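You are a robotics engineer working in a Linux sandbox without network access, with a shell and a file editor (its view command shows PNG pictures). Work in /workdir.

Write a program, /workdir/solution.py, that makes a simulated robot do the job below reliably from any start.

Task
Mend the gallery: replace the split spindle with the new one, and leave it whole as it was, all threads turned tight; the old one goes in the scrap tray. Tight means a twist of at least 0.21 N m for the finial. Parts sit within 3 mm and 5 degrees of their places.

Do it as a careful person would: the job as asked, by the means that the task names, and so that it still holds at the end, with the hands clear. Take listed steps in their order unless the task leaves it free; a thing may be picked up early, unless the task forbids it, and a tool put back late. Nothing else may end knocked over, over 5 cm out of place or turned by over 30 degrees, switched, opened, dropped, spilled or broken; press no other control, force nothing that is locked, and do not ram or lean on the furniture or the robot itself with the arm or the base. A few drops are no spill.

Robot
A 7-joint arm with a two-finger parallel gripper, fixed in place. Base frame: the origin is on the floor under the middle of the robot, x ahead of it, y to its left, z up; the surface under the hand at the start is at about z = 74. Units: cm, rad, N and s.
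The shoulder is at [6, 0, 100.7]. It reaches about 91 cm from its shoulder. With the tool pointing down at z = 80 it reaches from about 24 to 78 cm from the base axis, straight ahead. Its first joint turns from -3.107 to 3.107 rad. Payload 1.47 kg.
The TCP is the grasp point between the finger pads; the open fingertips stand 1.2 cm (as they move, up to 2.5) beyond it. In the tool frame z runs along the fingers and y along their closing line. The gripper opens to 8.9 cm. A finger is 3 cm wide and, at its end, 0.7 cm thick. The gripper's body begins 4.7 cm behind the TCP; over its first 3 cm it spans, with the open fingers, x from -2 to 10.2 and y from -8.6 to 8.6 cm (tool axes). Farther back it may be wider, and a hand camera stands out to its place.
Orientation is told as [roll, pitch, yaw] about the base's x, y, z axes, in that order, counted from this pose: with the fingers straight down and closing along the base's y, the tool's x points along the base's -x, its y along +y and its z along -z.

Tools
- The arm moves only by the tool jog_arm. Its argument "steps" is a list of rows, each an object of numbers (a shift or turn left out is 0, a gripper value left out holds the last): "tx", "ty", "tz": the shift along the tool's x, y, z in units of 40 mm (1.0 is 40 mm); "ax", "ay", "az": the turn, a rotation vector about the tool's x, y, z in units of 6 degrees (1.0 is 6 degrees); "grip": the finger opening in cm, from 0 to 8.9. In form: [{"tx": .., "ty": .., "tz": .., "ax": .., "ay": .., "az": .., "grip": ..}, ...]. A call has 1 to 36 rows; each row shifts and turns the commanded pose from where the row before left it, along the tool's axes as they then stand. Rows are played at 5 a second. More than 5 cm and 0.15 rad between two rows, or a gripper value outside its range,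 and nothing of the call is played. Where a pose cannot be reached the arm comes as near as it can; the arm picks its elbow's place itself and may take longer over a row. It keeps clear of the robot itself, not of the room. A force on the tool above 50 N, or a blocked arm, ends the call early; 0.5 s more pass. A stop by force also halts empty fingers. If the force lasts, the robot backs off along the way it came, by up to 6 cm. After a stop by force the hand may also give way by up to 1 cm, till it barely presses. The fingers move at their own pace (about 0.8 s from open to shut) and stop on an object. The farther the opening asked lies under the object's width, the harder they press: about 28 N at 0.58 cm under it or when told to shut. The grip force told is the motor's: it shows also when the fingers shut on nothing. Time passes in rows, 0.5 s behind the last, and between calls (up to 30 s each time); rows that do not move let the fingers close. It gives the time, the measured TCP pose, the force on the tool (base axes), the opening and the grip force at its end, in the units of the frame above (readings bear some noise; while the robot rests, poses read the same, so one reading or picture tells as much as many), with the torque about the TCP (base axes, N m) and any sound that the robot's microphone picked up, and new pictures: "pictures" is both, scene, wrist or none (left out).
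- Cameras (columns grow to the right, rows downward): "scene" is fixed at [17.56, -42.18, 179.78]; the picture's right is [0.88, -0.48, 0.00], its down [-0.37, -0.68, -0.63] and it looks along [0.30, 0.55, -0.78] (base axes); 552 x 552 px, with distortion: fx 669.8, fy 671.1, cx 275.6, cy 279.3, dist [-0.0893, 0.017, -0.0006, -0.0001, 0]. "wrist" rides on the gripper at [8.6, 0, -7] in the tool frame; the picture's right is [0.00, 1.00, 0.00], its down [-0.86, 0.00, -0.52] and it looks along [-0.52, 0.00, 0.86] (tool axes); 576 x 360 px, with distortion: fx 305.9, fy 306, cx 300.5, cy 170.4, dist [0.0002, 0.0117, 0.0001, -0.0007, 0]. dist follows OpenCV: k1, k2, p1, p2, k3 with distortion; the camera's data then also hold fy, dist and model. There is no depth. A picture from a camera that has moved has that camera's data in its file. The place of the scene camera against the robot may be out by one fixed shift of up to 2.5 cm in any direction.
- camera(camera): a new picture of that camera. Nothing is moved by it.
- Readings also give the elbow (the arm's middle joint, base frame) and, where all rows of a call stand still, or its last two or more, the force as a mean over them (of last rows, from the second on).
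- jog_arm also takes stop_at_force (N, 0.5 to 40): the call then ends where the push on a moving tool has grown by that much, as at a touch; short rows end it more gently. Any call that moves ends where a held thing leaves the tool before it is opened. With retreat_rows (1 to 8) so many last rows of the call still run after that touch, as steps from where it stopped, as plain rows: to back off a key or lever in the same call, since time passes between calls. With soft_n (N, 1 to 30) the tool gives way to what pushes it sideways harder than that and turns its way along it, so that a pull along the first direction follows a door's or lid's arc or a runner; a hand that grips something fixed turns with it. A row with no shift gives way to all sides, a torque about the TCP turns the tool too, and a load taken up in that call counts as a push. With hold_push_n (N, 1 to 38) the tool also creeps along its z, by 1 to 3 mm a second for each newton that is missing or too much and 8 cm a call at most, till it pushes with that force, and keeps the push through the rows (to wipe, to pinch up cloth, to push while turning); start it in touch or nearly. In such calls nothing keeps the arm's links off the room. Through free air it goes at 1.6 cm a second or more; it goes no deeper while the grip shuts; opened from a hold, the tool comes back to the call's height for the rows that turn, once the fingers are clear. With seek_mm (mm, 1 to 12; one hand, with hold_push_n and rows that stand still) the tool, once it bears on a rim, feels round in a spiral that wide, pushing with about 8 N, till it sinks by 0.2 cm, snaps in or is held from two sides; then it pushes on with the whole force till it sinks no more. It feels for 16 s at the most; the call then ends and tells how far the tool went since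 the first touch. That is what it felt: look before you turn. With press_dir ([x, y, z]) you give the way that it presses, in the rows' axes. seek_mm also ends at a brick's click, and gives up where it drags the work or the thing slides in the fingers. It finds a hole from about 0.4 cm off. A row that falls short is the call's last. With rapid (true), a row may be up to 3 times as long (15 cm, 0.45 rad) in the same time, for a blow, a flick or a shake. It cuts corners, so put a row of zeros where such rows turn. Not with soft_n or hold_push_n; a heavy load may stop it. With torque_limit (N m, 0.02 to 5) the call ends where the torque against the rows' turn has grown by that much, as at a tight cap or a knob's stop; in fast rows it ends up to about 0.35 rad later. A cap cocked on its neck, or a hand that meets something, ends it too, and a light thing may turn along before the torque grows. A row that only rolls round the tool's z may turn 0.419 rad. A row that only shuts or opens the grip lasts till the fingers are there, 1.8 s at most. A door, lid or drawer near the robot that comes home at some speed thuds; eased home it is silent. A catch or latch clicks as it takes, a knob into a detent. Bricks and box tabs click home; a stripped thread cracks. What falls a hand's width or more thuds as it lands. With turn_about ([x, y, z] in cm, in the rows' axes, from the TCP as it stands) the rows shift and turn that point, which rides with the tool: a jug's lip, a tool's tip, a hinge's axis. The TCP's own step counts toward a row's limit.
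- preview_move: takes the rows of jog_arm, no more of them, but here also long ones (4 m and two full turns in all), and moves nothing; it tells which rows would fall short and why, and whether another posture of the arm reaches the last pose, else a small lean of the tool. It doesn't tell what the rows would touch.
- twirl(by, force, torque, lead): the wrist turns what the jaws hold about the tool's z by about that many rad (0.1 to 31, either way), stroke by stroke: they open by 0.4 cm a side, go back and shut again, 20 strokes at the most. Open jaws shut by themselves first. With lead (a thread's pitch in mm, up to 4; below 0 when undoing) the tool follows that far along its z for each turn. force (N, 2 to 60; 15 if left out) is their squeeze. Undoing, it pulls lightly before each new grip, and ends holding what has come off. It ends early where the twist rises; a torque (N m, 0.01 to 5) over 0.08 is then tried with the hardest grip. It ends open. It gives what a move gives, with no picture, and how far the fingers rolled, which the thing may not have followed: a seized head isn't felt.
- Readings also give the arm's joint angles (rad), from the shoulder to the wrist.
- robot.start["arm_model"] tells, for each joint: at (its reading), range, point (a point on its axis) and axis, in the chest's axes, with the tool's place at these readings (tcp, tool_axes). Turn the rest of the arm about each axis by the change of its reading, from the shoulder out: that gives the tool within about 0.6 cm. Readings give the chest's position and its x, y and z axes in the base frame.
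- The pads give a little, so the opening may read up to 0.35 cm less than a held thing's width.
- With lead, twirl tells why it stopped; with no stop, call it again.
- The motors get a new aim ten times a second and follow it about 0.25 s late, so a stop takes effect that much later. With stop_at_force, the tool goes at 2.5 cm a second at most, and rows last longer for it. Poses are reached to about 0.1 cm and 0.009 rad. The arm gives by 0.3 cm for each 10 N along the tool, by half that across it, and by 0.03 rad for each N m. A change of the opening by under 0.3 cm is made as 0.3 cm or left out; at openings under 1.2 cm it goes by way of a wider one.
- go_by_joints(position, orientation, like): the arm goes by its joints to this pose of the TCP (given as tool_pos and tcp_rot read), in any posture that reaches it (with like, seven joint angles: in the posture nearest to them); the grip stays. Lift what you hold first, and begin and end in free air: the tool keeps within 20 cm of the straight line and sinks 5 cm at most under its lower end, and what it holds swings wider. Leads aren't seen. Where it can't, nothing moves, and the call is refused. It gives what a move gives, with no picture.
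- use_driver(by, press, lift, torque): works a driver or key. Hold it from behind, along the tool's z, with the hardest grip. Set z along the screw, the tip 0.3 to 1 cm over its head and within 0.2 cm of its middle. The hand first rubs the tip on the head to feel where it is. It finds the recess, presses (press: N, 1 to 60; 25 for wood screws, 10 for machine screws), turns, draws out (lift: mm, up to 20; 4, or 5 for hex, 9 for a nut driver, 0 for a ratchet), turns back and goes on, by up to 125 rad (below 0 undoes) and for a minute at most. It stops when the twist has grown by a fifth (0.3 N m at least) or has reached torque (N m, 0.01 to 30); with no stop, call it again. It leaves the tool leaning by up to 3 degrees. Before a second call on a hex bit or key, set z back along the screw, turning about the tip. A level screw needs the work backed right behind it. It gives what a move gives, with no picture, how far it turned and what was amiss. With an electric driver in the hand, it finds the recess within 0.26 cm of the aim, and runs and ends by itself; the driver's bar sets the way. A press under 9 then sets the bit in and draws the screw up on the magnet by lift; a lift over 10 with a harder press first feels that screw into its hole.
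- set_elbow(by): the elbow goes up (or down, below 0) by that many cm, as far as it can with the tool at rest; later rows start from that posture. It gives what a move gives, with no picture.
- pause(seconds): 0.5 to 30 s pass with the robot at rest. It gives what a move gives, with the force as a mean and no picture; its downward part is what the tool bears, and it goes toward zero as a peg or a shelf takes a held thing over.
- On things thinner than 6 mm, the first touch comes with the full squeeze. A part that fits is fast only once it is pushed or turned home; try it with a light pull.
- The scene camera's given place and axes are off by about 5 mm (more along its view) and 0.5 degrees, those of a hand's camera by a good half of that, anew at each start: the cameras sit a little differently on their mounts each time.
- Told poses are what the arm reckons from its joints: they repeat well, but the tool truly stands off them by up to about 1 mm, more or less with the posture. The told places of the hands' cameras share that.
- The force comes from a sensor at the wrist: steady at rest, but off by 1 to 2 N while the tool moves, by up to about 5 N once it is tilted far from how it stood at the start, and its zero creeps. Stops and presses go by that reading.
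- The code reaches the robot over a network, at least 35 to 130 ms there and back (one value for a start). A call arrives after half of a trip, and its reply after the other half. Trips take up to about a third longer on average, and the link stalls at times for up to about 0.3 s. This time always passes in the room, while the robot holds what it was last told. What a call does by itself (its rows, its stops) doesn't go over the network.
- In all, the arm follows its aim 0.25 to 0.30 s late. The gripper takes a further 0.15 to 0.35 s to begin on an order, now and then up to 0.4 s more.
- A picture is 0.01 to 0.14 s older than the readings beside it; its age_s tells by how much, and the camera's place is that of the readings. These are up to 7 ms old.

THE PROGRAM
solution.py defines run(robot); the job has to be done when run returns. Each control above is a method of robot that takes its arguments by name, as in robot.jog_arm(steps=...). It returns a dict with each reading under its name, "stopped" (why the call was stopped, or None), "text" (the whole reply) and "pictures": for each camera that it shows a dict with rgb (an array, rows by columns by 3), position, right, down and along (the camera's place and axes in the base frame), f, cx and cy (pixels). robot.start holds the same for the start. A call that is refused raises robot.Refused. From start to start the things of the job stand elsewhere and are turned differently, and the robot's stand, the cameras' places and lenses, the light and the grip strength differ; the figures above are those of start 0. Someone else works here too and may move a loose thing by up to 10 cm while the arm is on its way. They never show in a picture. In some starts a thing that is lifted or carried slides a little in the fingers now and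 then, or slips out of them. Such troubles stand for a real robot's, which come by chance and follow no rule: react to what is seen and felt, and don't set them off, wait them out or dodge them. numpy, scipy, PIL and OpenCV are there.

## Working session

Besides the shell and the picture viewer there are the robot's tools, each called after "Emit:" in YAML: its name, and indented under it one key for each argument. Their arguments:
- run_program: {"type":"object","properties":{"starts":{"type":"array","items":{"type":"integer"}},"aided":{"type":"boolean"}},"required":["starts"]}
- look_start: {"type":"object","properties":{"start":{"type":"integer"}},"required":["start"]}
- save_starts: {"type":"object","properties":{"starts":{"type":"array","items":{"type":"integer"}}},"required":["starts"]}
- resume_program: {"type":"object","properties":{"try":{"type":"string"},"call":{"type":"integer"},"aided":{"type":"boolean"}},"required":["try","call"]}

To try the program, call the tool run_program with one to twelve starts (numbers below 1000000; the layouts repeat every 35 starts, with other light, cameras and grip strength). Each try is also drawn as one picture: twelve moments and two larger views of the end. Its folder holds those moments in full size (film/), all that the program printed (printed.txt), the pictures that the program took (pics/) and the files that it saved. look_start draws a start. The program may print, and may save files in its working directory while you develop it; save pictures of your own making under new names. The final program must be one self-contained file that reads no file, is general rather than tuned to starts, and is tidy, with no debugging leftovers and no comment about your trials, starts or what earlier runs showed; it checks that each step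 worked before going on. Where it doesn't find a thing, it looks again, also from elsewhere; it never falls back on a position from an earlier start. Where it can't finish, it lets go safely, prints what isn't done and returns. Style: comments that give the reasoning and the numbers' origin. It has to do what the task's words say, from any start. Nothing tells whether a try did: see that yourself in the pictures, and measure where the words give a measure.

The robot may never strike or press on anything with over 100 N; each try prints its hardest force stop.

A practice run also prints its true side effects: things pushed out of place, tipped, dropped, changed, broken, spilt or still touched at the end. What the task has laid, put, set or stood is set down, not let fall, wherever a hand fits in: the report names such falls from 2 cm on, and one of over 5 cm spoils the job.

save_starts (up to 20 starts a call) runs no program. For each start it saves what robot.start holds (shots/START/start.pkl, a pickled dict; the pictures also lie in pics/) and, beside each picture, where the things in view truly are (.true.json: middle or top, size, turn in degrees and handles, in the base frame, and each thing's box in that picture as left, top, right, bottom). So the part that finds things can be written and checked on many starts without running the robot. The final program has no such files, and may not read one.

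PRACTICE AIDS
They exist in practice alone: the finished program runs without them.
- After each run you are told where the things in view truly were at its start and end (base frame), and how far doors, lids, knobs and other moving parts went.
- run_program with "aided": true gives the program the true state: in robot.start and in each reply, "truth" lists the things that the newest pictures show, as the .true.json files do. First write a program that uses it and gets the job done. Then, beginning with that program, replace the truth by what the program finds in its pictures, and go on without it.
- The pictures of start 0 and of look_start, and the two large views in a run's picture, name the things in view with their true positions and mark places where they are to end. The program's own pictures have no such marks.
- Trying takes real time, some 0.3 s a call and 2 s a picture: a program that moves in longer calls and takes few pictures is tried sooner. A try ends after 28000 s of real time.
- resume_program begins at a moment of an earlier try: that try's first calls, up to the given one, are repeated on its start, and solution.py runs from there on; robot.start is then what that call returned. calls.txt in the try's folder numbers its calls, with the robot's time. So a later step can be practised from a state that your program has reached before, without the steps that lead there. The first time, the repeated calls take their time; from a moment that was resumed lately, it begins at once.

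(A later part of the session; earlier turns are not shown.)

Emit:
resume_program:
  try: "027_start11"
  call: 185
  aided: true

```text
start 11: the program ran to its end; ended at 696 s after 196 calls; force stops 0; side effects: gallery spindle4 is still touched; picture: runs/028_start11/film.png
truly, at the start (base frame, cm): spindle middle [48.0, 46.0, 78.5], turned -90.0 degrees; spindle middle [48.0, 41.0, 78.5], turned -90.0 degrees; spindle middle [48.0, 36.0, 78.5], turned -90.0 degrees; spindle middle [57.6, 64.0, 78.7], turned -96.0 degrees; spindle middle [48.0, 26.0, 78.5], turned -90.0 degrees; top rail middle [48.0, 36.0, 82.0], turned -90.0 degrees; capping middle [48.0, 36.0, 83.2], turned -90.0 degrees; finial middle [48.0, 51.0, 85.7], turned -90.0 degrees; finial middle [48.0, 21.0, 85.7], turned -90.0 degrees; split spindle middle [48.0, 31.0, 78.5], turned -90.0 degrees; scrap tray top [52.0, 6.0, 74.4], turned -90.0 degrees; scrap tray middle [52.0, 6.0, 75.7], turned -90.0 degrees
truly, at the end (base frame, cm): spindle middle [48.0, 46.0, 78.5], turned -90.0 degrees; spindle middle [48.0, 41.0, 78.5], turned -90.0 degrees; spindle middle [48.0, 36.0, 78.5], turned -90.0 degrees; spindle middle [47.8, 31.2, 80.1], turned -149.0 degrees; spindle middle [48.0, 26.0, 78.5], turned -90.0 degrees; top rail middle [36.9, 30.0, 74.6], turned -90.0 degrees; capping middle [29.9, 30.0, 74.6], turned -90.0 degrees; finial middle [35.9, 52.8, 75.9], turned -95.0 degrees; finial middle [36.8, 6.8, 75.9], turned -140.0 degrees; split spindle middle [50.0, 5.1, 75.3], turned -95.0 degrees; scrap tray top [52.1, 6.0, 74.4], turned -90.0 degrees; scrap tray middle [52.1, 6.0, 75.7], turned -90.0 degrees; spindle block middle [57.6, 64.0, 75.2],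 turned -91.0 degrees; leaflet middle [83.9, 38.2, 87.3], turned -81.0 degrees
wiggle 0 0 ([47.9, 31.0, 80.5], 0) -> 0.01 ([48.0, 31.0, 78.5], 0) [-0.3 30.1]
wiggle 0 0.15 ([48.0, 31.2, 80.5], 1) -> 0.0 ([48.0, 31.0, 78.5], 0) [-0.2 30.1]
wiggle 0 -0.15 ([48.0, 30.8, 80.5], 1) -> 0.0 ([48.0, 30.9, 78.5], 1) [-0.3 30.4]
wiggle 0.15 0 ([48.2, 31.1, 80.5], 0) -> 1.62 ([48.2, 31.0, 80.1], 0) [-0.4 30. ]
wiggle -0.15 0.1 ([48.0, 31.1, 80.5], 0) -> 0.01 ([48.0, 31.0, 78.5], 1) [-0.2 30.4]
wiggle 0 0.27 ([48.0, 31.3, 80.5], 0) -> 1.61 ([48.1, 31.3, 80.1], 0) [-0.3 30. ]
wiggle 0.1 -0.27 ([48.2, 30.8, 80.5], 1) -> 0.04 ([48.1, 30.9, 78.5], 1) [-0.3 30. ]
wiggle 0.27 0 ([48.2, 31.0, 80.5], 1) -> 1.63 ([48.3, 31.0, 80.1], 1) [-0.4 30.2]
wiggle -0.27 0 ([47.8, 31.1, 80.5], 1) -> 1.63 ([47.7, 31.2, 80.1], 1) [-0.3 29.9]
soft 0 0 ([48.0, 31.0, 80.5], 2) -> 0.06 ([48.1, 31.0, 78.5], 1) [ 0.1 29.7]
soft 0 0.15 ([48.1, 31.2, 80.5], 0) -> 1.62 ([48.0, 31.2, 80.1], 0) [-0.3 30.4]
soft 0 -0.15 ([48.1, 30.9, 80.5], 1) -> 0.04 ([48.0, 31.0, 78.5], 1) [-0.4 29.7]
soft 0.15 0 ([48.2, 31.1, 80.5], 0) -> 1.6 ([48.1, 31.1, 80.1], 0) [-0.3 30.3]
soft -0.15 0.1 ([47.9, 31.2, 80.6], 1) -> 1.64 ([47.9, 31.2, 80.1], 1) [-0.3 29.6]
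soft 0 0.27 ([48.1, 31.3, 80.5], 1) -> 1.63 ([48.0, 31.3, 80.1], 1) [-0.3 29.7]
soft 0.1 -0.27 ([48.2, 30.7, 80.5], 1) -> 1.64 ([48.1, 30.8, 80.1], 1) [-0.3 29.7]
soft 0.27 0 ([48.3, 31.0, 80.5], 1) -> 1.63 ([48.3, 31.1, 80.1], 1) [-0.3 29.6]
soft -0.27 0 ([47.7, 31.0, 80.5], 1) -> 1.64 ([47.7, 31.0, 80.1], 1) [-0.3 29.7]
circle 0 0 ([48.2, 31.1, 80.5], 0) -> 0.06 ([48.1, 31.0, 78.5], 1) [-0.3 30.4]
circle 0 0.15 ([48.0, 31.2, 80.4], 2) -> 1.38 ([48.1, 31.0, 79.8], 2) [-0.4 29.7]
circle 0 -0.15 ([48.0, 30.9, 80.4], 1) -> 0.09 ([48.1, 30.9, 78.5], 1) [-0.4 30.3]
circle 0.15 0 ([48.2, 31.1, 80.5], 1) -> 0.09 ([48.1, 31.0, 78.5], 2) [-0.4 30.2]
circle -0.15 0.1 ([47.9, 31.0, 80.3], 2) -> 1.64 ([47.8, 31.1, 80.1], 2) [ 0.  30.2]
circle 0 0.27 ([48.1, 31.3, 80.4], 2) -> 1.66 ([48.0, 31.4, 80.1], 2) [-0.1 30.2]
circle 0.1 -0.27 ([48.2, 30.8, 80.4], 2) -> 0.39 ([48.1, 30.9, 78.8], 2) [-0.2 30. ]
circle 0.27 0 ([48.3, 31.1, 80.5], 2) -> 1.23 ([48.2, 31.0, 79.7], 3) [-0.3 29.9]
circle -0.27 0 ([47.8, 31.0, 80.5], 4) -> 1.66 ([47.8, 31.0, 80.1], 4) [-0.4 29.8]
```

```bash
cd /workdir/runs; cat 028_start11/printed.txt | head -16
```

```text
wiggle 0 0 ([47.9, 31.0, 80.5], 0) -> 0.01 ([48.0, 31.0, 78.5], 0) [-0.3 30.1]
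wiggle 0 0.15 ([48.0, 31.2, 80.5], 1) -> 0.0 ([48.0, 31.0, 78.5], 0) [-0.2 30.1]
wiggle 0 -0.15 ([48.0, 30.8, 80.5], 1) -> 0.0 ([48.0, 30.9, 78.5], 1) [-0.3 30.4]
wiggle 0.15 0 ([48.2, 31.1, 80.5], 0) -> 1.62 ([48.2, 31.0, 80.1], 0) [-0.4 30. ]
wiggle -0.15 0.1 ([48.0, 31.1, 80.5], 0) -> 0.01 ([48.0, 31.0, 78.5], 1) [-0.2 30.4]
wiggle 0 0.27 ([48.0, 31.3, 80.5], 0) -> 1.61 ([48.1, 31.3, 80.1], 0) [-0.3 30. ]
wiggle 0.1 -0.27 ([48.2, 30.8, 80.5], 1) -> 0.04 ([48.1, 30.9, 78.5], 1) [-0.3 30. ]
wiggle 0.27 0 ([48.2, 31.0, 80.5], 1) -> 1.63 ([48.3, 31.0, 80.1], 1) [-0.4 30.2]
wiggle -0.27 0 ([47.8, 31.1, 80.5], 1) -> 1.63 ([47.7, 31.2, 80.1], 1) [-0.3 29.9]
soft 0 0 ([48.0, 31.0, 80.5], 2) -> 0.06 ([48.1, 31.0, 78.5], 1) [ 0.1 29.7]
soft 0 0.15 ([48.1, 31.2, 80.5], 0) -> 1.62 ([48.0, 31.2, 80.1], 0) [-0.3 30.4]
soft 0 -0.15 ([48.1, 30.9, 80.5], 1) -> 0.04 ([48.0, 31.0, 78.5], 1) [-0.4 29.7]
soft 0.15 0 ([48.2, 31.1, 80.5], 0) -> 1.6 ([48.1, 31.1, 80.1], 0) [-0.3 30.3]
soft -0.15 0.1 ([47.9, 31.2, 80.6], 1) -> 1.64 ([47.9, 31.2, 80.1], 1) [-0.3 29.6]
soft 0 0.27 ([48.1, 31.3, 80.5], 1) -> 1.63 ([48.0, 31.3, 80.1], 1) [-0.3 29.7]
soft 0.1 -0.27 ([48.2, 30.7, 80.5], 1) -> 1.64 ([48.1, 30.8, 80.1], 1) [-0.3 29.7]
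```

```bash
cd /workdir/dev; ls; wc -l src/*; cat build.sh; cat src/a_geom.py
```

```text
aided.py
build.sh
col.py
debug.py
dims.py
dims2.py
e1.py
e2.py
e3.py
e4.py
e5.py
e6.py
e7.py
exp1.py
exp_head.py
grip_ov.py
mont.py
off.py
src
src_022
summ.py
t_coarse.py
topdown.py
vis.py
vm.py
xlib.py
  160 src/a_geom.py
  190 src/b_vision.py
  172 src/c_arm.py
  103 src/d_bench.py
  274 src/e_hand.py
  411 src/f_job.py
 1310 total
#!/bin/bash
# build.sh [debug]: joins the parts into /workdir/solution.py
cd /workdir/dev
cat src/*.py > /workdir/solution.py
for f in "$@"; do cat $f.py >> /workdir/solution.py; done
python3 -c "import ast;ast.parse(open('/workdir/solution.py').read())" && wc -l /workdir/solution.py
"""Mend the gallery: swap its split spindle for the new one and put it together again.

Two finials screw on studs and hold down a capping and a top rail; the rail holds five spindles in
the base. So the order is: finials off, capping off, rail off, old spindle into the tray, new one in,
and back again. Things are found by fitting their outlines to the wrist camera's pictures, every loose
thing is looked at again just before it is taken, and each step is checked by touch and by sight.

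Units are cm, rad, N and N m. Heights within a thing count from its foot.
"""
import contextlib
import functools
import itertools

import cv2
import numpy as np
from scipy.spatial.transform import Rotation

UP = np.array([0.0, 0.0, 1.0])
rad = np.radians


class Stuck(Exception):
    """The job cannot go on."""


class Mishap(Exception):
    """A step went wrong in a way that looking again and trying again can mend."""


# ---------------------------------------------------------------- geometry

class Pose:
    """A place p and axes R; pose @ x carries another pose, or points, out of this frame."""

    def __init__(self, p=(0, 0, 0), R=np.eye(3)):
        self.p, self.R = np.array(p, float), R

    def __matmul__(self, other):
        if isinstance(other, Pose):
            return Pose(self @ other.p, self.R @ other.R)
        return np.asarray(other, float) @ self.R.T + self.p

    def __add__(self, shift):
        return Pose(self.p + shift, self.R)

    def inv(self):
        return Pose(-self.R.T @ self.p, self.R.T)

    @property
    def yaw(self):
        return bearing(self.R[:, 0])


def turn(vector):
    return Rotation.from_rotvec(vector).as_matrix()


def turn_of(R):
    return Rotation.from_matrix(R).as_rotvec()


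def heading(angle):
    return np.array([np.cos(angle), np.sin(angle), 0.0])


def bearing(vector):
    return np.arctan2(vector[1], vector[0])


def wrap(angle):
    return (angle + np.pi) % (2 * np.pi) - np.pi


def distance(a, b):
    return np.linalg.norm(np.subtract(a, b))


def box(length, width, low, high, x=0.0, y=0.0):
    """A box as convex pieces. Long ones are cut up, since an end may lie behind the camera."""
    cuts = np.linspace(x - length / 2, x + length / 2, 2 + int(length // 12))
    return [np.array(list(itertools.product(ends, (y - width / 2, y + width / 2), (low, high))))
            for ends in zip(cuts, cuts[1:])]


def turned(*rings, x=0.0):
    """One convex piece of lathe work, from its (height, radius) rings."""
    angles = np.linspace(0, 2 * np.pi, 24, endpoint=False)
    return [np.array([(x + r * np.cos(a), r * np.sin(a), z) for z, r in rings for a in angles])]


# ---------------------------------------------------------------- the parts
# Sizes were measured in the wrist camera's pictures. The gallery's frame lies on the table under
# its middle, with x along it and y pointing away from the robot.

STUD_X, STUD_TOP = 15.0, 11.0
SOCKET_XS = (-10.0, -5.0, 0.0, 5.0, 10.0)
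SPINDLE_SEAT, BASE_TOP, RAIL_SEAT, CAPPING_SEAT, FINIAL_SEAT = 0.6, 2.2, 7.4, 8.6, 9.8
SPARE_SEAT = 0.8                 # of the new spindle in its block
PLANK = 1.2                      # thickness of rail and capping
BALL, FINIAL_WIDTH = 2.5, 2.73   # height and width of the finial's widest part
COLLAR = 6.7                     # height of the spindle's upper collar, where it is gripped
PITCH, THREAD_TURNS = 0.1, 6.0   # M6; turns from the thread's start to the seat

BASE = box(35.6, 7.2, 0, BASE_TOP) + [
    piece for side in (-1, 1) for piece in
    box(4.6, 4.4, 0, 3.1, side * 18.25)                        # clamp
    + box(2.4, 2.4, BASE_TOP, RAIL_SEAT, side * STUD_X)        # post
    + turned((RAIL_SEAT, 0.3), (STUD_TOP, 0.3), x=side * STUD_X)]
RAIL = box(33.6, 3.0, 0, PLANK)
CAPPING = box(34.8, 4.0, 0, PLANK)
FINIAL = (turned((0, 1.2), (0.7, 1.2)) + turned((0.7, 0.8), (1.2, 0.8))
          + turned((1.1, 0.8), (1.7, 1.33), (2.5, 1.39), (3.1, 1.21), (3.6, 0.87), (3.9, 0.3)))
SPINDLE = (turned((0, 0.3), (0.15, 0.4), (1.6, 0.4)) + turned((1.6, 0.78), (2.3, 0.78))
           + turned((2.3, 0.6), (3.1, 0.82), (3.5, 0.88), (4.1, 0.82), (5.6, 0.55))
           + turned((5.6, 0.62), (6.1, 0.78), (6.8, 0.78)) + turned((6.8, 0.42), (7.3, 0.42), (7.8, 0.22)))
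BLOCK = box(6.0, 6.0, 0, 2.4)
TRAY_FLOOR = 0.4
TRAY = box(10.6, 14.6, 0, TRAY_FLOOR) + [
    piece for side in (-1, 1) for piece in
    box(0.3, 14.2, 0, 3.5, x=side * 5.3) + box(10.2, 0.3, 0, 3.5, y=side * 7.3)]

# Colours, as bounds (least red, least blue, most blue) on log(R/G) and log(B/G) less the table's
# own values, which takes out the light and the camera's cast. Measured: dark wood (0.57, -0.07),
# oak (0.48, -0.25), tray (0.41, -0.88), the weathered spindle (0.25, 0.15).
WOOD = (0.32, -0.55, 0.15)
DARK_WOOD = (0.42, -0.16, 0.12)
YELLOW = (0.25, -9.0, -0.5)
GREY = (0.15, 0.04, 0.35)


class Thing:
    """A rigid part: its shape and colour, the ways it can rest, and where it was last seen."""

    def __init__(self, name, pieces, colour=WOOD, width=None, rests=()):
        self.name, self.pieces, self.colour, self.width, self.rests = name, pieces, colour, width, rests
        self.pose = None
        self.holder = None   # the loose thing that it stands in

    @property
    def middle(self):
        corners = np.vstack(self.pieces)
        return (corners.min(0) + corners.max(0)) / 2

    @property
    def upright(self):
        return self.pose.R[2, 2] > np.cos(rad(20))


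class Rest:
    """A way to rest on the table: a patch (length, width, height) of the thing's colour as seen from
    above, the thing's pose under that patch's middle, and the turn after which it looks the same."""

    def __init__(self, patch, period, pose=Pose()):
        self.patch, self.period, self.pose = patch, period, pose


def lying(length, width, foot_radius, slope):
    """The rest of a turned part on its side, its axis rising by slope from the foot."""
    pose = Pose((-length / 2, 0, foot_radius), turn([0, np.pi / 2 - slope, 0]))
    return Rest((length, width, foot_radius), 2 * np.pi, pose)
```

```bash
cd /workdir/dev; cat src/b_vision.py; cat src/c_arm.py
```

```text
# ---------------------------------------------------------------- sight

class View:
    """One picture, undistorted and sorted by colour. mount is the camera's shift and turn against
    its told pose; the wrist camera's views share one, which the gallery's fit fills in."""

    def __init__(self, picture, mount):
        self.K = np.array([[picture["f"], 0, picture["cx"]],
                           [0, picture.get("fy", picture["f"]), picture["cy"]], [0, 0, 1.0]])
        rgb = cv2.undistort(np.asarray(picture["rgb"], np.float32), self.K,
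                            np.array(picture.get("dist", [0] * 5), float))
        axes = np.column_stack([picture["right"], picture["down"], picture["along"]])
        self.told, self.mount = Pose(picture["position"], turn(turn_of(axes))), mount
        logs = np.log(cv2.GaussianBlur(rgb, (0, 0), 0.8) + 4)
        red, blue, light = logs[..., 0] - logs[..., 1], logs[..., 2] - logs[..., 1], logs[..., 1]
        green = (red < -0.08) & (blue < -0.03) & (light > 3.6)
        table = [np.median(x[green]) for x in (red, blue, light)] if green.any() else (-0.2, -0.23, 4.7)
        self.red, self.blue, self.light = red - table[0], blue - table[1], light - table[2]
        self.table = (self.red < 0.12) & (abs(self.blue) < 0.2) & (self.light > -1.4)
        # Zero on the table, lit or shaded, and linear in the pixels: its slope marks an edge fairly.
        self.excess = rgb[..., 0] - np.exp(table[0]) * rgb[..., 1]

    @property
    def camera(self):
        return self.told @ Pose(self.mount[:3], turn(self.mount[3:]))

    def project(self, points):
        """Pixels of points in the base frame, and the points in the camera's frame."""
        seen = self.camera.inv() @ points
        return (seen @ self.K.T)[..., :2] / np.maximum(seen[..., 2:], 1e-3), seen

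    def mask(self, colour):
        # The fingers are as grey as the split spindle, but much darker.
        floor = -0.9 if colour == GREY else -9
        return (self.red > colour[0]) & (self.blue > colour[1]) & (self.blue < colour[2]) & (self.light > floor)

    def at(self, image, points):
        """The image's values where these points (rows by columns by 3) show; 0 outside it."""
        return sample(image, self.project(points)[0])

    def hulls(self, pieces, pose):
        """For each piece in front of the camera, its outline's corners: points, pixels and depths."""
        for piece in pieces:
            points = pose @ piece
            pixels, seen = self.project(points)
            if seen[:, 2].min() > 1:
                corners = cv2.convexHull(pixels.astype(np.float32), returnPoints=False)[:, 0]
                yield points[corners], pixels[corners], seen[corners, 2]

    def cover(self, things, grow=0):
        """The pixels that these things fill."""
        image = np.zeros(self.red.shape, np.uint8)
        for thing in things:
            for _, pixels, _ in self.hulls(thing.pieces, thing.pose):
                fill(image, pixels)
        return cv2.dilate(image, np.ones((2 * grow + 1,) * 2, np.uint8)) > 0

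    def outline(self, pieces, pose):
        """Points every 3 pixels along a shape's outline, with their outward directions in the picture."""
        image = np.zeros(self.red.shape, np.uint8)
        found, normals = [np.zeros((0, 3))], [np.zeros((0, 2))]
        for points, pixels, depth in self.hulls(pieces, pose):
            fill(image, pixels)
            sides = np.roll(pixels, -1, 0) - pixels
            lengths = np.linalg.norm(sides, axis=1) + 1e-9
            run = np.r_[0, np.cumsum(lengths)]
            stations = np.arange(1.5, run[-1], 3.0)
            a = np.searchsorted(run, stations) - 1
            b = (a + 1) % len(points)
            share = (stations - run[a]) / lengths[a]
            share = share / depth[b] / ((1 - share) / depth[a] + share / depth[b])   # undo the perspective
            found.append(points[a] + share[:, None] * (points[b] - points[a]))
            normals.append(sides[a, ::-1] * [1, -1] / lengths[a, None])
        points, normals = np.vstack(found), np.vstack(normals)
        pixels = self.project(points)[0]
        keep = np.all((pixels > 8) & (pixels < np.array(image.shape[::-1]) - 9), axis=1)
        points, normals, pixels = points[keep], normals[keep], pixels[keep]
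        keep = across(image, pixels, normals, [1.8, 3.5]).max(1) < 0.3   # not inside another piece
        return points[keep], normals[keep]

    def edges(self, pixels, normals, reach, colour):
        """How far out along each normal the colour gives way to the table, and whether it does."""
        steps = np.arange(-reach - 3, reach + 3.1, 0.5)
        inside, outside, excess = (across(image, pixels, normals, steps)
                                   for image in (self.mask(colour), self.table, self.excess))
        middles = steps[6:-6]
        strength = np.maximum(excess[:, 4:-8] - excess[:, 8:-4], 0) * np.exp(-0.5 * (middles / reach) ** 2)
        strength *= (inside[:, 1:-11] > 0.5) & (outside[:, 11:-1] > 0.5)
        best = strength.argmax(1)
        window = np.take_along_axis(excess, best[:, None] + np.arange(1, 12), 1)
        slope = np.maximum(window[:, :-2] - window[:, 2:], 0) ** 2 + 1e-9
        return middles[best] + slope @ np.arange(-2, 2.1, 0.5) / slope.sum(1), strength.max(1) > 0

    def agreement(self, pieces, pose, colour, others=()):
        """The share of a shape's outline that the picture bears out, among the part that it can
        judge; None where that is too little, as when the shape is hidden or out of view."""
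        points, normals = self.outline(pieces, pose)
        pixels = self.project(points)[0]
        offset, found = self.edges(pixels, normals, 4, colour)
        good = found & (abs(offset) < 2)   # a side in deep shade can pass for table
        empty = across(self.table, pixels, normals, [-3])[:, 0] > 0.5
        spilt = across(self.mask(colour) & ~self.cover(others, 3), pixels, normals, [3])[:, 0] > 0.5
        judged = good | empty | spilt | found
        return good.sum() / judged.sum() if judged.sum() > max(12, 0.3 * len(points)) else None


def fill(image, corners):
    cv2.fillConvexPoly(image, np.round(corners * 8).astype(np.int32), 1, shift=3)


def sample(image, pixels):
    if not pixels.size:
        return np.zeros(pixels.shape[:2])
    pixels = np.clip(pixels, -9, 9999).astype(np.float32)
    return cv2.remap(image.astype(np.float32), pixels[..., 0], pixels[..., 1], cv2.INTER_LINEAR)


def across(image, pixels, normals, steps):
    return sample(image, pixels[:, None] + normals[:, None] * np.array(steps, float)[:, None])


# Freedoms of a fit: rows of (shift, turn) in the base frame, each as long as it is likely to be off.
ON_TABLE = np.diag([1, 1, 0, 0, 0, 0.2])[[0, 1, 5]]
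ANY_HEIGHT = np.diag([1, 1, 1, 0, 0, 0.2])[[0, 1, 2, 5]]
MOUNT_DOUBT = np.array([0.3] * 3 + [rad(0.3)] * 3)   # as the robot's description gives it


def fit(sights, pose, freedoms, colour, reach=0.8, calibrate=False):
    """Move a pose till the outline lies on the edges in all (view, pieces) pairs: Gauss-Newton with
    a search band that narrows from reach (cm). With calibrate, the views' mount is fitted too."""
    mount = sights[0][0].mount
    n = len(freedoms)
    gone = np.zeros(n)
    for band in reach * np.array([1, 1, 0.6, 0.4, 0.2, 0, 0]):
        # An edge point counts as good to 2 pixels only, as its neighbours err along with it.
        lhs, rhs = 4 * np.eye(n + 6), -4 * np.r_[gone, mount / MOUNT_DOUBT * calibrate]
        for view, pieces in sights:
            points, normals = view.outline(pieces, pose)
            if not len(points):
                continue
            pixels, seen = view.project(points)
            width = int(np.clip(band * view.K[0, 0] / np.median(seen[:, 2]), 3, 30))
            offset, found = view.edges(pixels, normals, width, colour)
            pull = np.column_stack([normals * np.diag(view.K)[:2],
                                    -np.sum(normals * (pixels - view.K[:2, 2]), 1)]) / seen[:, 2:]
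            outer = pull @ view.camera.R.T
            slopes = np.hstack([np.hstack([outer, np.cross(points - pose.p, outer)]) @ freedoms.T,
                                -np.hstack([pull, np.cross(seen, pull)]) * MOUNT_DOUBT * calibrate])
            weight = found / (1 + (4 * offset / width) ** 2)
            lhs += slopes.T @ (slopes * weight[:, None])
            rhs += slopes.T @ (offset * weight)
        step = np.linalg.solve(lhs, rhs)
        gone += step[:n]
        twist = step[:n] @ freedoms
        pose = Pose(pose.p + twist[:3], turn(twist[3:]) @ pose.R)
        mount += step[n:] * MOUNT_DOUBT
    return pose


def likely_places(view, colour, rest, centre, radius, others=(), count=3):
    """The poses within radius of centre (on the table) where the picture best shows the rest's patch
    in this colour with bare table round it, as (score, pose); 2 is a perfect score."""
    length, width, height = rest.patch
    cell = 0.5 if length > 5 and width > 2.5 else 0.25
    line = np.arange(-radius, radius, cell)
    grid = np.dstack([*np.meshgrid(line, line), np.full((len(line),) * 2, height)]) + centre
    image = view.at((view.mask(colour).astype(float) - view.table) * ~view.cover(others, 2), grid)
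    half = int((np.hypot(length, width) / 2 + 2) / cell)
    x, y = np.mgrid[-half:half + 1, -half:half + 1][::-1] * cell
    yaws = np.arange(0, rest.period, min(1.2 / length, 0.2))
    scores = []
    for yaw in yaws:
        out = np.maximum(abs(x * np.cos(yaw) + y * np.sin(yaw)) - length / 2,
                         abs(y * np.cos(yaw) - x * np.sin(yaw)) - width / 2)
        patch, ring = out < 0, (out > 0.5) & (out < 1.7)
        scores.append(cv2.filter2D(image, -1, patch / patch.sum() - ring / ring.sum(),
                                   borderType=cv2.BORDER_CONSTANT))
    best, which = np.max(scores, 0), np.argmax(scores, 0)
    places = []
    for _ in range(count):
        cell_at = np.unravel_index(best.argmax(), best.shape)
        if best[cell_at] < 0.6:
            break
        flips = (0, np.pi) if rest.period > np.pi else (0,)   # a patch does not tell head from foot
        places += [(best[cell_at], Pose(grid[cell_at] - height * UP, turn(UP * (yaws[which[cell_at]] + flip)))
                    @ rest.pose) for flip in flips]
        best[np.linalg.norm(grid - grid[cell_at], axis=2) < max(width, length / 2)] = 0
    return places


# ---------------------------------------------------------------- the arm
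# The fingers always close along a level line, so a pose of the hand is a place, an azimuth (where
# its camera side faces) and a lean (of the fingers from straight down toward that azimuth).

FINGERS_DOWN = np.diag([-1.0, 1.0, -1.0])   # the tool's axes at roll = pitch = yaw = 0
CAMERA, CAMERA_ALONG = np.array([8.6, 0, -7.0]), np.array([-0.52, 0, 0.854])   # in the tool's frame
LOOK_DOWN = rad(31)   # the lean at which the camera looks straight down
OPEN = 8.9
TIPS = 2.45           # how far the tips of nearly shut fingers stand beyond the TCP


def hand_axes(azimuth, lean):
    z = heading(azimuth) * np.sin(lean) - UP * np.cos(lean)
    x = heading(azimuth) * np.cos(lean) + UP * np.sin(lean)
    return np.column_stack([x, np.cross(z, x), z])


def hand_at(point, azimuth, lean=0.0, beyond=0.0):
    """The pose that has this point so far beyond the TCP."""
    R = hand_axes(azimuth, lean)
    return Pose(point - beyond * R[:, 2], R)


def hand_angles(pose):
    return bearing(pose.R[:, 1]) + np.pi / 2, np.arctan2(pose.R[2, 0], -pose.R[2, 2])


@functools.lru_cache
def hand_points(gap):
    """Points that fill the hand with its fingers this far open, in the tool's frame."""
    half = gap / 2
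    blocks = [((-2.6, 2.6), (-half - 4.2, half + 4.2), (-7.7, -4.7)),   # body and finger links
              ((-3.8, 3.8), (-3.8, 3.8), (-16, -7.7)),                  # wrist
              ((-6.3, -3.8), (-3, 3), (-13.5, -8)),                     # box at its back
              ((3, 11), (-2.5, 2.5), (-10.5, -6.3))]                    # camera
    for thick, span in ((0.8, (0.3, TIPS)), (1.3, (-2, 0.3)), (2.2, (-4.7, -2.8))):   # fingers, from the tip
        blocks += [((-1.5, 1.5), (side * half, side * (half + thick)), span) for side in (-1, 1)]
    return np.array([point for block in blocks for point in itertools.product(
        *[np.linspace(a, b, 2 + int(abs(b - a) / 1.5)) for a, b in block])])


class Arm:
    """Moves the hand. Rows count from the pose last commanded, so that pose is kept in aim."""

    LEAST_STRETCH, MOST_STRETCH = 20.0, 63.6   # shoulder to wrist; the links give 64.9 at most

    def __init__(self, robot):
        self.robot, self.reading = robot, robot.start
        self.shoulder = np.add(robot.start["chest position"],
                               np.array(robot.start["arm_model"]["point"][1]) @ robot.start["chest axes"])
        self.aim = self.pose
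        self.opening = self.gap

    @property
    def pose(self):
        return Pose(self.reading["tool_pos"],
                    Rotation.from_euler("xyz", self.reading["tcp_rot"]).as_matrix() @ FINGERS_DOWN)

    @property
    def gap(self):
        return self.reading["finger_gap"]

    def outward(self, point):
        return bearing(point - self.shoulder)

    def twist(self, pose):
        """How far the last joint stands from its middle; it ends at 3.05 rad either way."""
        return wrap(hand_angles(pose)[0] - self.outward(pose.p))

    def stretch(self, pose):
        # By the arm's model the wrist lies 24.67 behind the TCP and 7.6 off the tool's axis.
        back = pose.p - 24.67 * pose.R[:, 2] - self.shoulder
        along = back @ pose.R[:, 2]
        return np.hypot(along, distance(back, along * pose.R[:, 2]) - 7.6)

    def reaches(self, pose):
        most_twist = 2.62 if abs(hand_angles(pose)[1]) < rad(8) else 1.9
        return self.LEAST_STRETCH < self.stretch(pose) <= self.MOST_STRETCH and abs(self.twist(pose)) < most_twist

    def drawn_in(self, pose):
        """The pose, brought as far toward the shoulder as the arm's length asks."""
        for _ in range(60):
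            if self.stretch(pose) <= self.MOST_STRETCH:
                break
            pose = pose + -0.3 * heading(self.outward(pose.p))
        return pose

    def line(self, start, end, step):
        """Poses along a straight line, turning the way that keeps the last joint off its ends."""
        (azimuth, lean), end_lean = hand_angles(start), hand_angles(end)[1]
        swing = self.twist(end) - self.twist(start) + wrap(self.outward(end.p) - self.outward(start.p))
        count = max(1, distance(start.p, end.p) / step, np.hypot(swing, end_lean - lean) / 0.13)
        return [hand_at(start.p + s * (end.p - start.p), azimuth + s * swing, lean + s * (end_lean - lean))
                for s in np.linspace(0, 1, int(np.ceil(count)) + 1)[1:]]

    def follow(self, poses, grip=None, **options):
        """Play one row for each pose; False if the call was stopped on the way."""
        for first in range(0, len(poses), 36):
            rows, path = [], [self.aim]
            for pose in poses[first:first + 36]:
                # The robot rounds each row; rounding it here lets the next row make up for that.
                change = path[-1].inv() @ pose
                shift, spin = np.round(change.p, 2), np.round(turn_of(change.R), 4)
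                rows.append(dict(zip(("tx", "ty", "tz", "ax", "ay", "az"),
                                     np.r_[shift / 4, spin / rad(6)].tolist())))
                path.append(path[-1] @ Pose(shift, turn(spin)))
            if grip is not None:
                rows[0]["grip"] = self.opening = float(grip)
            self.reading = self.robot.jog_arm(steps=rows, pictures="none", **options)
            self.aim = path[-1]
            if self.reading["stopped"]:
                self.aim = self.nearest(path)
                return False
            if self.miss(self.aim) > 1.0:   # a row fell short
                self.aim = self.pose
                return False
        return True

    def miss(self, pose):
        """How far the hand is from this pose, a turn counting as at a lever of 15 cm."""
        off = self.pose.inv() @ pose
        return np.linalg.norm(off.p) + 15 * np.linalg.norm(turn_of(off.R))

    def nearest(self, path):
        """After a stop the command lies on the path, as far along it as the hand got."""
        k = int(np.argmin([self.miss(pose) for pose in path]))
        close = path[max(k - 1, 0):k + 2]
        return min((a @ Pose(s * (a.inv() @ b).p, turn(s * turn_of(a.R.T @ b.R)))
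                    for a, b in zip(close, close[1:]) for s in np.linspace(0, 1, 41)), key=self.miss)

    def move(self, goal, step=3.0, **options):
        return self.follow(self.line(self.aim, goal, step), **options)

    def grip(self, opening):
        self.follow([self.aim], grip=opening)

    def rest(self):
        """Stand still for a moment; gives the mean force and moment."""
        self.follow([self.aim] * 3)
        return np.array(self.reading["ft_force"]), np.array(self.reading["moment"])

    def settle(self, goal):
        """In free air, go to the goal and take out what the hand stands off it (up to 0.1 cm)."""
        self.move(goal)
        for _ in range(2):
            self.rest()
            if self.miss(goal) < 0.07:
                break
            self.aim = self.pose
            self.follow([goal])

    def seek(self):
        """Press down and feel round for a pin or hole; True if the held thing has sunk home."""
        self.reading = self.robot.jog_arm(steps=[{}, {}], hold_push_n=5, seek_mm=5,
                                          press_dir=(-UP @ self.aim.R).tolist(), pictures="none")
        self.aim = self.pose
        return "sank" in (self.reading["stopped"] or "")

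    def unwind(self):
        """Turn the hand on the spot to face outward, elbow up and the last joint in its middle."""
        pose = hand_at(self.pose.p, self.outward(self.pose.p))
        try:
            self.reading = self.robot.go_by_joints(
                position=pose.p.tolist(),
                orientation=Rotation.from_matrix(pose.R @ FINGERS_DOWN).as_euler("xyz").tolist(),
                like=[float(self.outward(pose.p)), 0.3, 0, 1.6, 0, 1.2, 0])
            self.aim = pose
        except self.robot.Refused:
            self.aim = self.pose
            self.move(pose)
```

```bash
cd /workdir/dev; cat src/d_bench.py
```

```text
# ---------------------------------------------------------------- what stands on the table

class Bench:
    """The things of the job, and maps (1 cm cells, in the gallery's frame) of bare table and of the
    instruction card that stands behind the gallery."""

    HALF = 65

    def __init__(self):
        self.base = Thing("base", BASE)
        self.spindles = [Thing("spindle", SPINDLE) for _ in SOCKET_XS]
        self.rail = Thing("top rail", RAIL, WOOD, 3.0, [Rest((33.6, 3.0, PLANK), np.pi)])
        self.capping = Thing("capping", CAPPING, WOOD, 4.0, [Rest((34.8, 4.0, PLANK), np.pi)])
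        self.finials = [Thing("finial", FINIAL, WOOD, FINIAL_WIDTH,
                              [Rest((2.5, 2.5, 2.0), 0.1), lying(3.9, 2.5, 1.17, rad(6))]) for _ in range(2)]
        self.spare = Thing("new spindle", SPINDLE, WOOD, 1.6, [lying(7.8, 1.4, 0.9, 0)])
        self.block = Thing("spindle block", BLOCK, WOOD, rests=[Rest((6.0, 6.0, 2.4), np.pi / 2)])
        self.tray = Thing("scrap tray", TRAY, YELLOW, rests=[Rest((11.0, 15.0, 3.0), np.pi)])
        self.things = [self.base, *self.spindles, self.rail, self.capping, *self.finials,
                       self.spare, self.block, self.tray]
        self.seats = {thing: Pose(place) for thing, place in [
            (self.base, (0, 0, 0)), (self.rail, (0, 0, RAIL_SEAT)), (self.capping, (0, 0, CAPPING_SEAT)),
            *zip(self.finials, [(STUD_X, 0, FINIAL_SEAT), (-STUD_X, 0, FINIAL_SEAT)]),
            *zip(self.spindles, [(x, 0, SPINDLE_SEAT) for x in SOCKET_XS])]}
        self.fitted = set(self.seats)   # the things that sit in their seats
        self.planks = (self.rail, self.capping)
        self.spare.holder = self.block
        self.split = None
        self.gallery = None
        line = np.arange(-self.HALF, self.HALF + 1.0)
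        self.cells = np.dstack([*np.meshgrid(line, line), np.zeros((len(line),) * 2)])
        self.bare = np.zeros(self.cells.shape[:2], bool)
        self.white = self.bare.copy()
        self.to_card = np.full(self.bare.shape, 99.0)

    def known(self, *but):
        return [thing for thing in self.things if thing.pose is not None and thing not in but]

    def seat(self, thing):
        return self.gallery @ self.seats[thing]

    def assembly(self):
        """The gallery's pieces as it now stands, in its own frame."""
        return [self.seats[thing] @ piece for thing in self.things if thing in self.fitted for piece in thing.pieces]

    def set_gallery(self, pose):
        self.gallery = pose
        for thing in self.fitted:
            thing.pose = self.seat(thing)

    def on_table(self, point):
        return np.r_[point[:2], self.gallery.p[2]]

    def free(self, thing, pose):
        """Note that a thing is out of its seat or holder, and is to be looked for under this pose."""
        self.fitted.discard(thing)
        thing.holder, thing.pose = None, Pose(self.on_table(pose.p), turn(UP * pose.yaw))

    def leave(self, thing, pose):
        """Note where a thing has left the fingers. Over its seat or holder it is taken to be in it."""
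        if thing in self.seats and distance(pose.p[:2], self.seat(thing).p[:2]) < 1.5:
            self.fitted.add(thing)
            thing.pose = self.seat(thing)
        elif not thing.holder:
            self.free(thing, pose)

    def chart(self, view):
        """Add what this view shows to the maps."""
        cells = self.gallery @ self.cells
        self.bare |= view.at(view.table, cells) > 0.9
        white = (view.light > 0.25) & (abs(view.red - 0.22) < 0.12) & (abs(view.blue - 0.15) < 0.17)
        self.white |= (view.at(white, cells) > 0.9) & (self.cells[..., 1] > 5)
        card = cv2.morphologyEx((self.white & ~self.bare).astype(np.uint8), cv2.MORPH_OPEN, np.ones((2, 2)))
        card = cv2.morphologyEx(card, cv2.MORPH_CLOSE, np.ones((9, 9)))   # over its drawings
        self.to_card = np.minimum(cv2.distanceTransform(1 - card, cv2.DIST_L2, 5), 99) \
            - cv2.distanceTransform(card, cv2.DIST_L2, 5)

    def room(self, points, *but):
        """The least distance from these points (base frame) to the card and to all things but those named."""
        local = self.gallery.inv() @ points
        # The card is a tent 26.5 high whose face falls back by 0.36 for each cm of height.
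        column, row = np.clip(np.round(local[:, :2]).astype(int) + self.HALF, 0, 2 * self.HALF).T
        least = np.maximum(self.to_card[row, column] + 0.33 * local[:, 2], local[:, 2] - 27).min()
        low = points[local[:, 2] < 18]   # nothing else stands higher than the finials
        for thing in self.known(*but):
            inside = thing.pose.inv() @ low
            for piece in thing.pieces:
                beyond = np.maximum(np.maximum(piece.min(0) - inside, inside - piece.max(0)), 0)
                least = min(least, np.linalg.norm(beyond, axis=1).min(initial=99))
        return least

    def free_places(self, thing, margin, booked):
        """Cells where the thing can lie along the gallery with this margin (x, y) of bare table round it,
        clear of all other things and of the booked (thing, pose) pairs."""
        taken = (~self.bare).astype(np.uint8)
        for other, pose in [(other, other.pose) for other in self.known(thing)] + booked:
            for piece in other.pieces:
                corners = (self.gallery.inv() @ (pose @ piece))[:, :2] + self.HALF
                fill(taken, cv2.convexHull(corners.astype(np.float32))[:, 0])
        half = np.round(np.vstack(thing.pieces).max(0)[:2] + margin).astype(int)
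        return self.cells[cv2.dilate(taken, np.ones(2 * half[::-1] + 1, np.uint8)) == 0]
```

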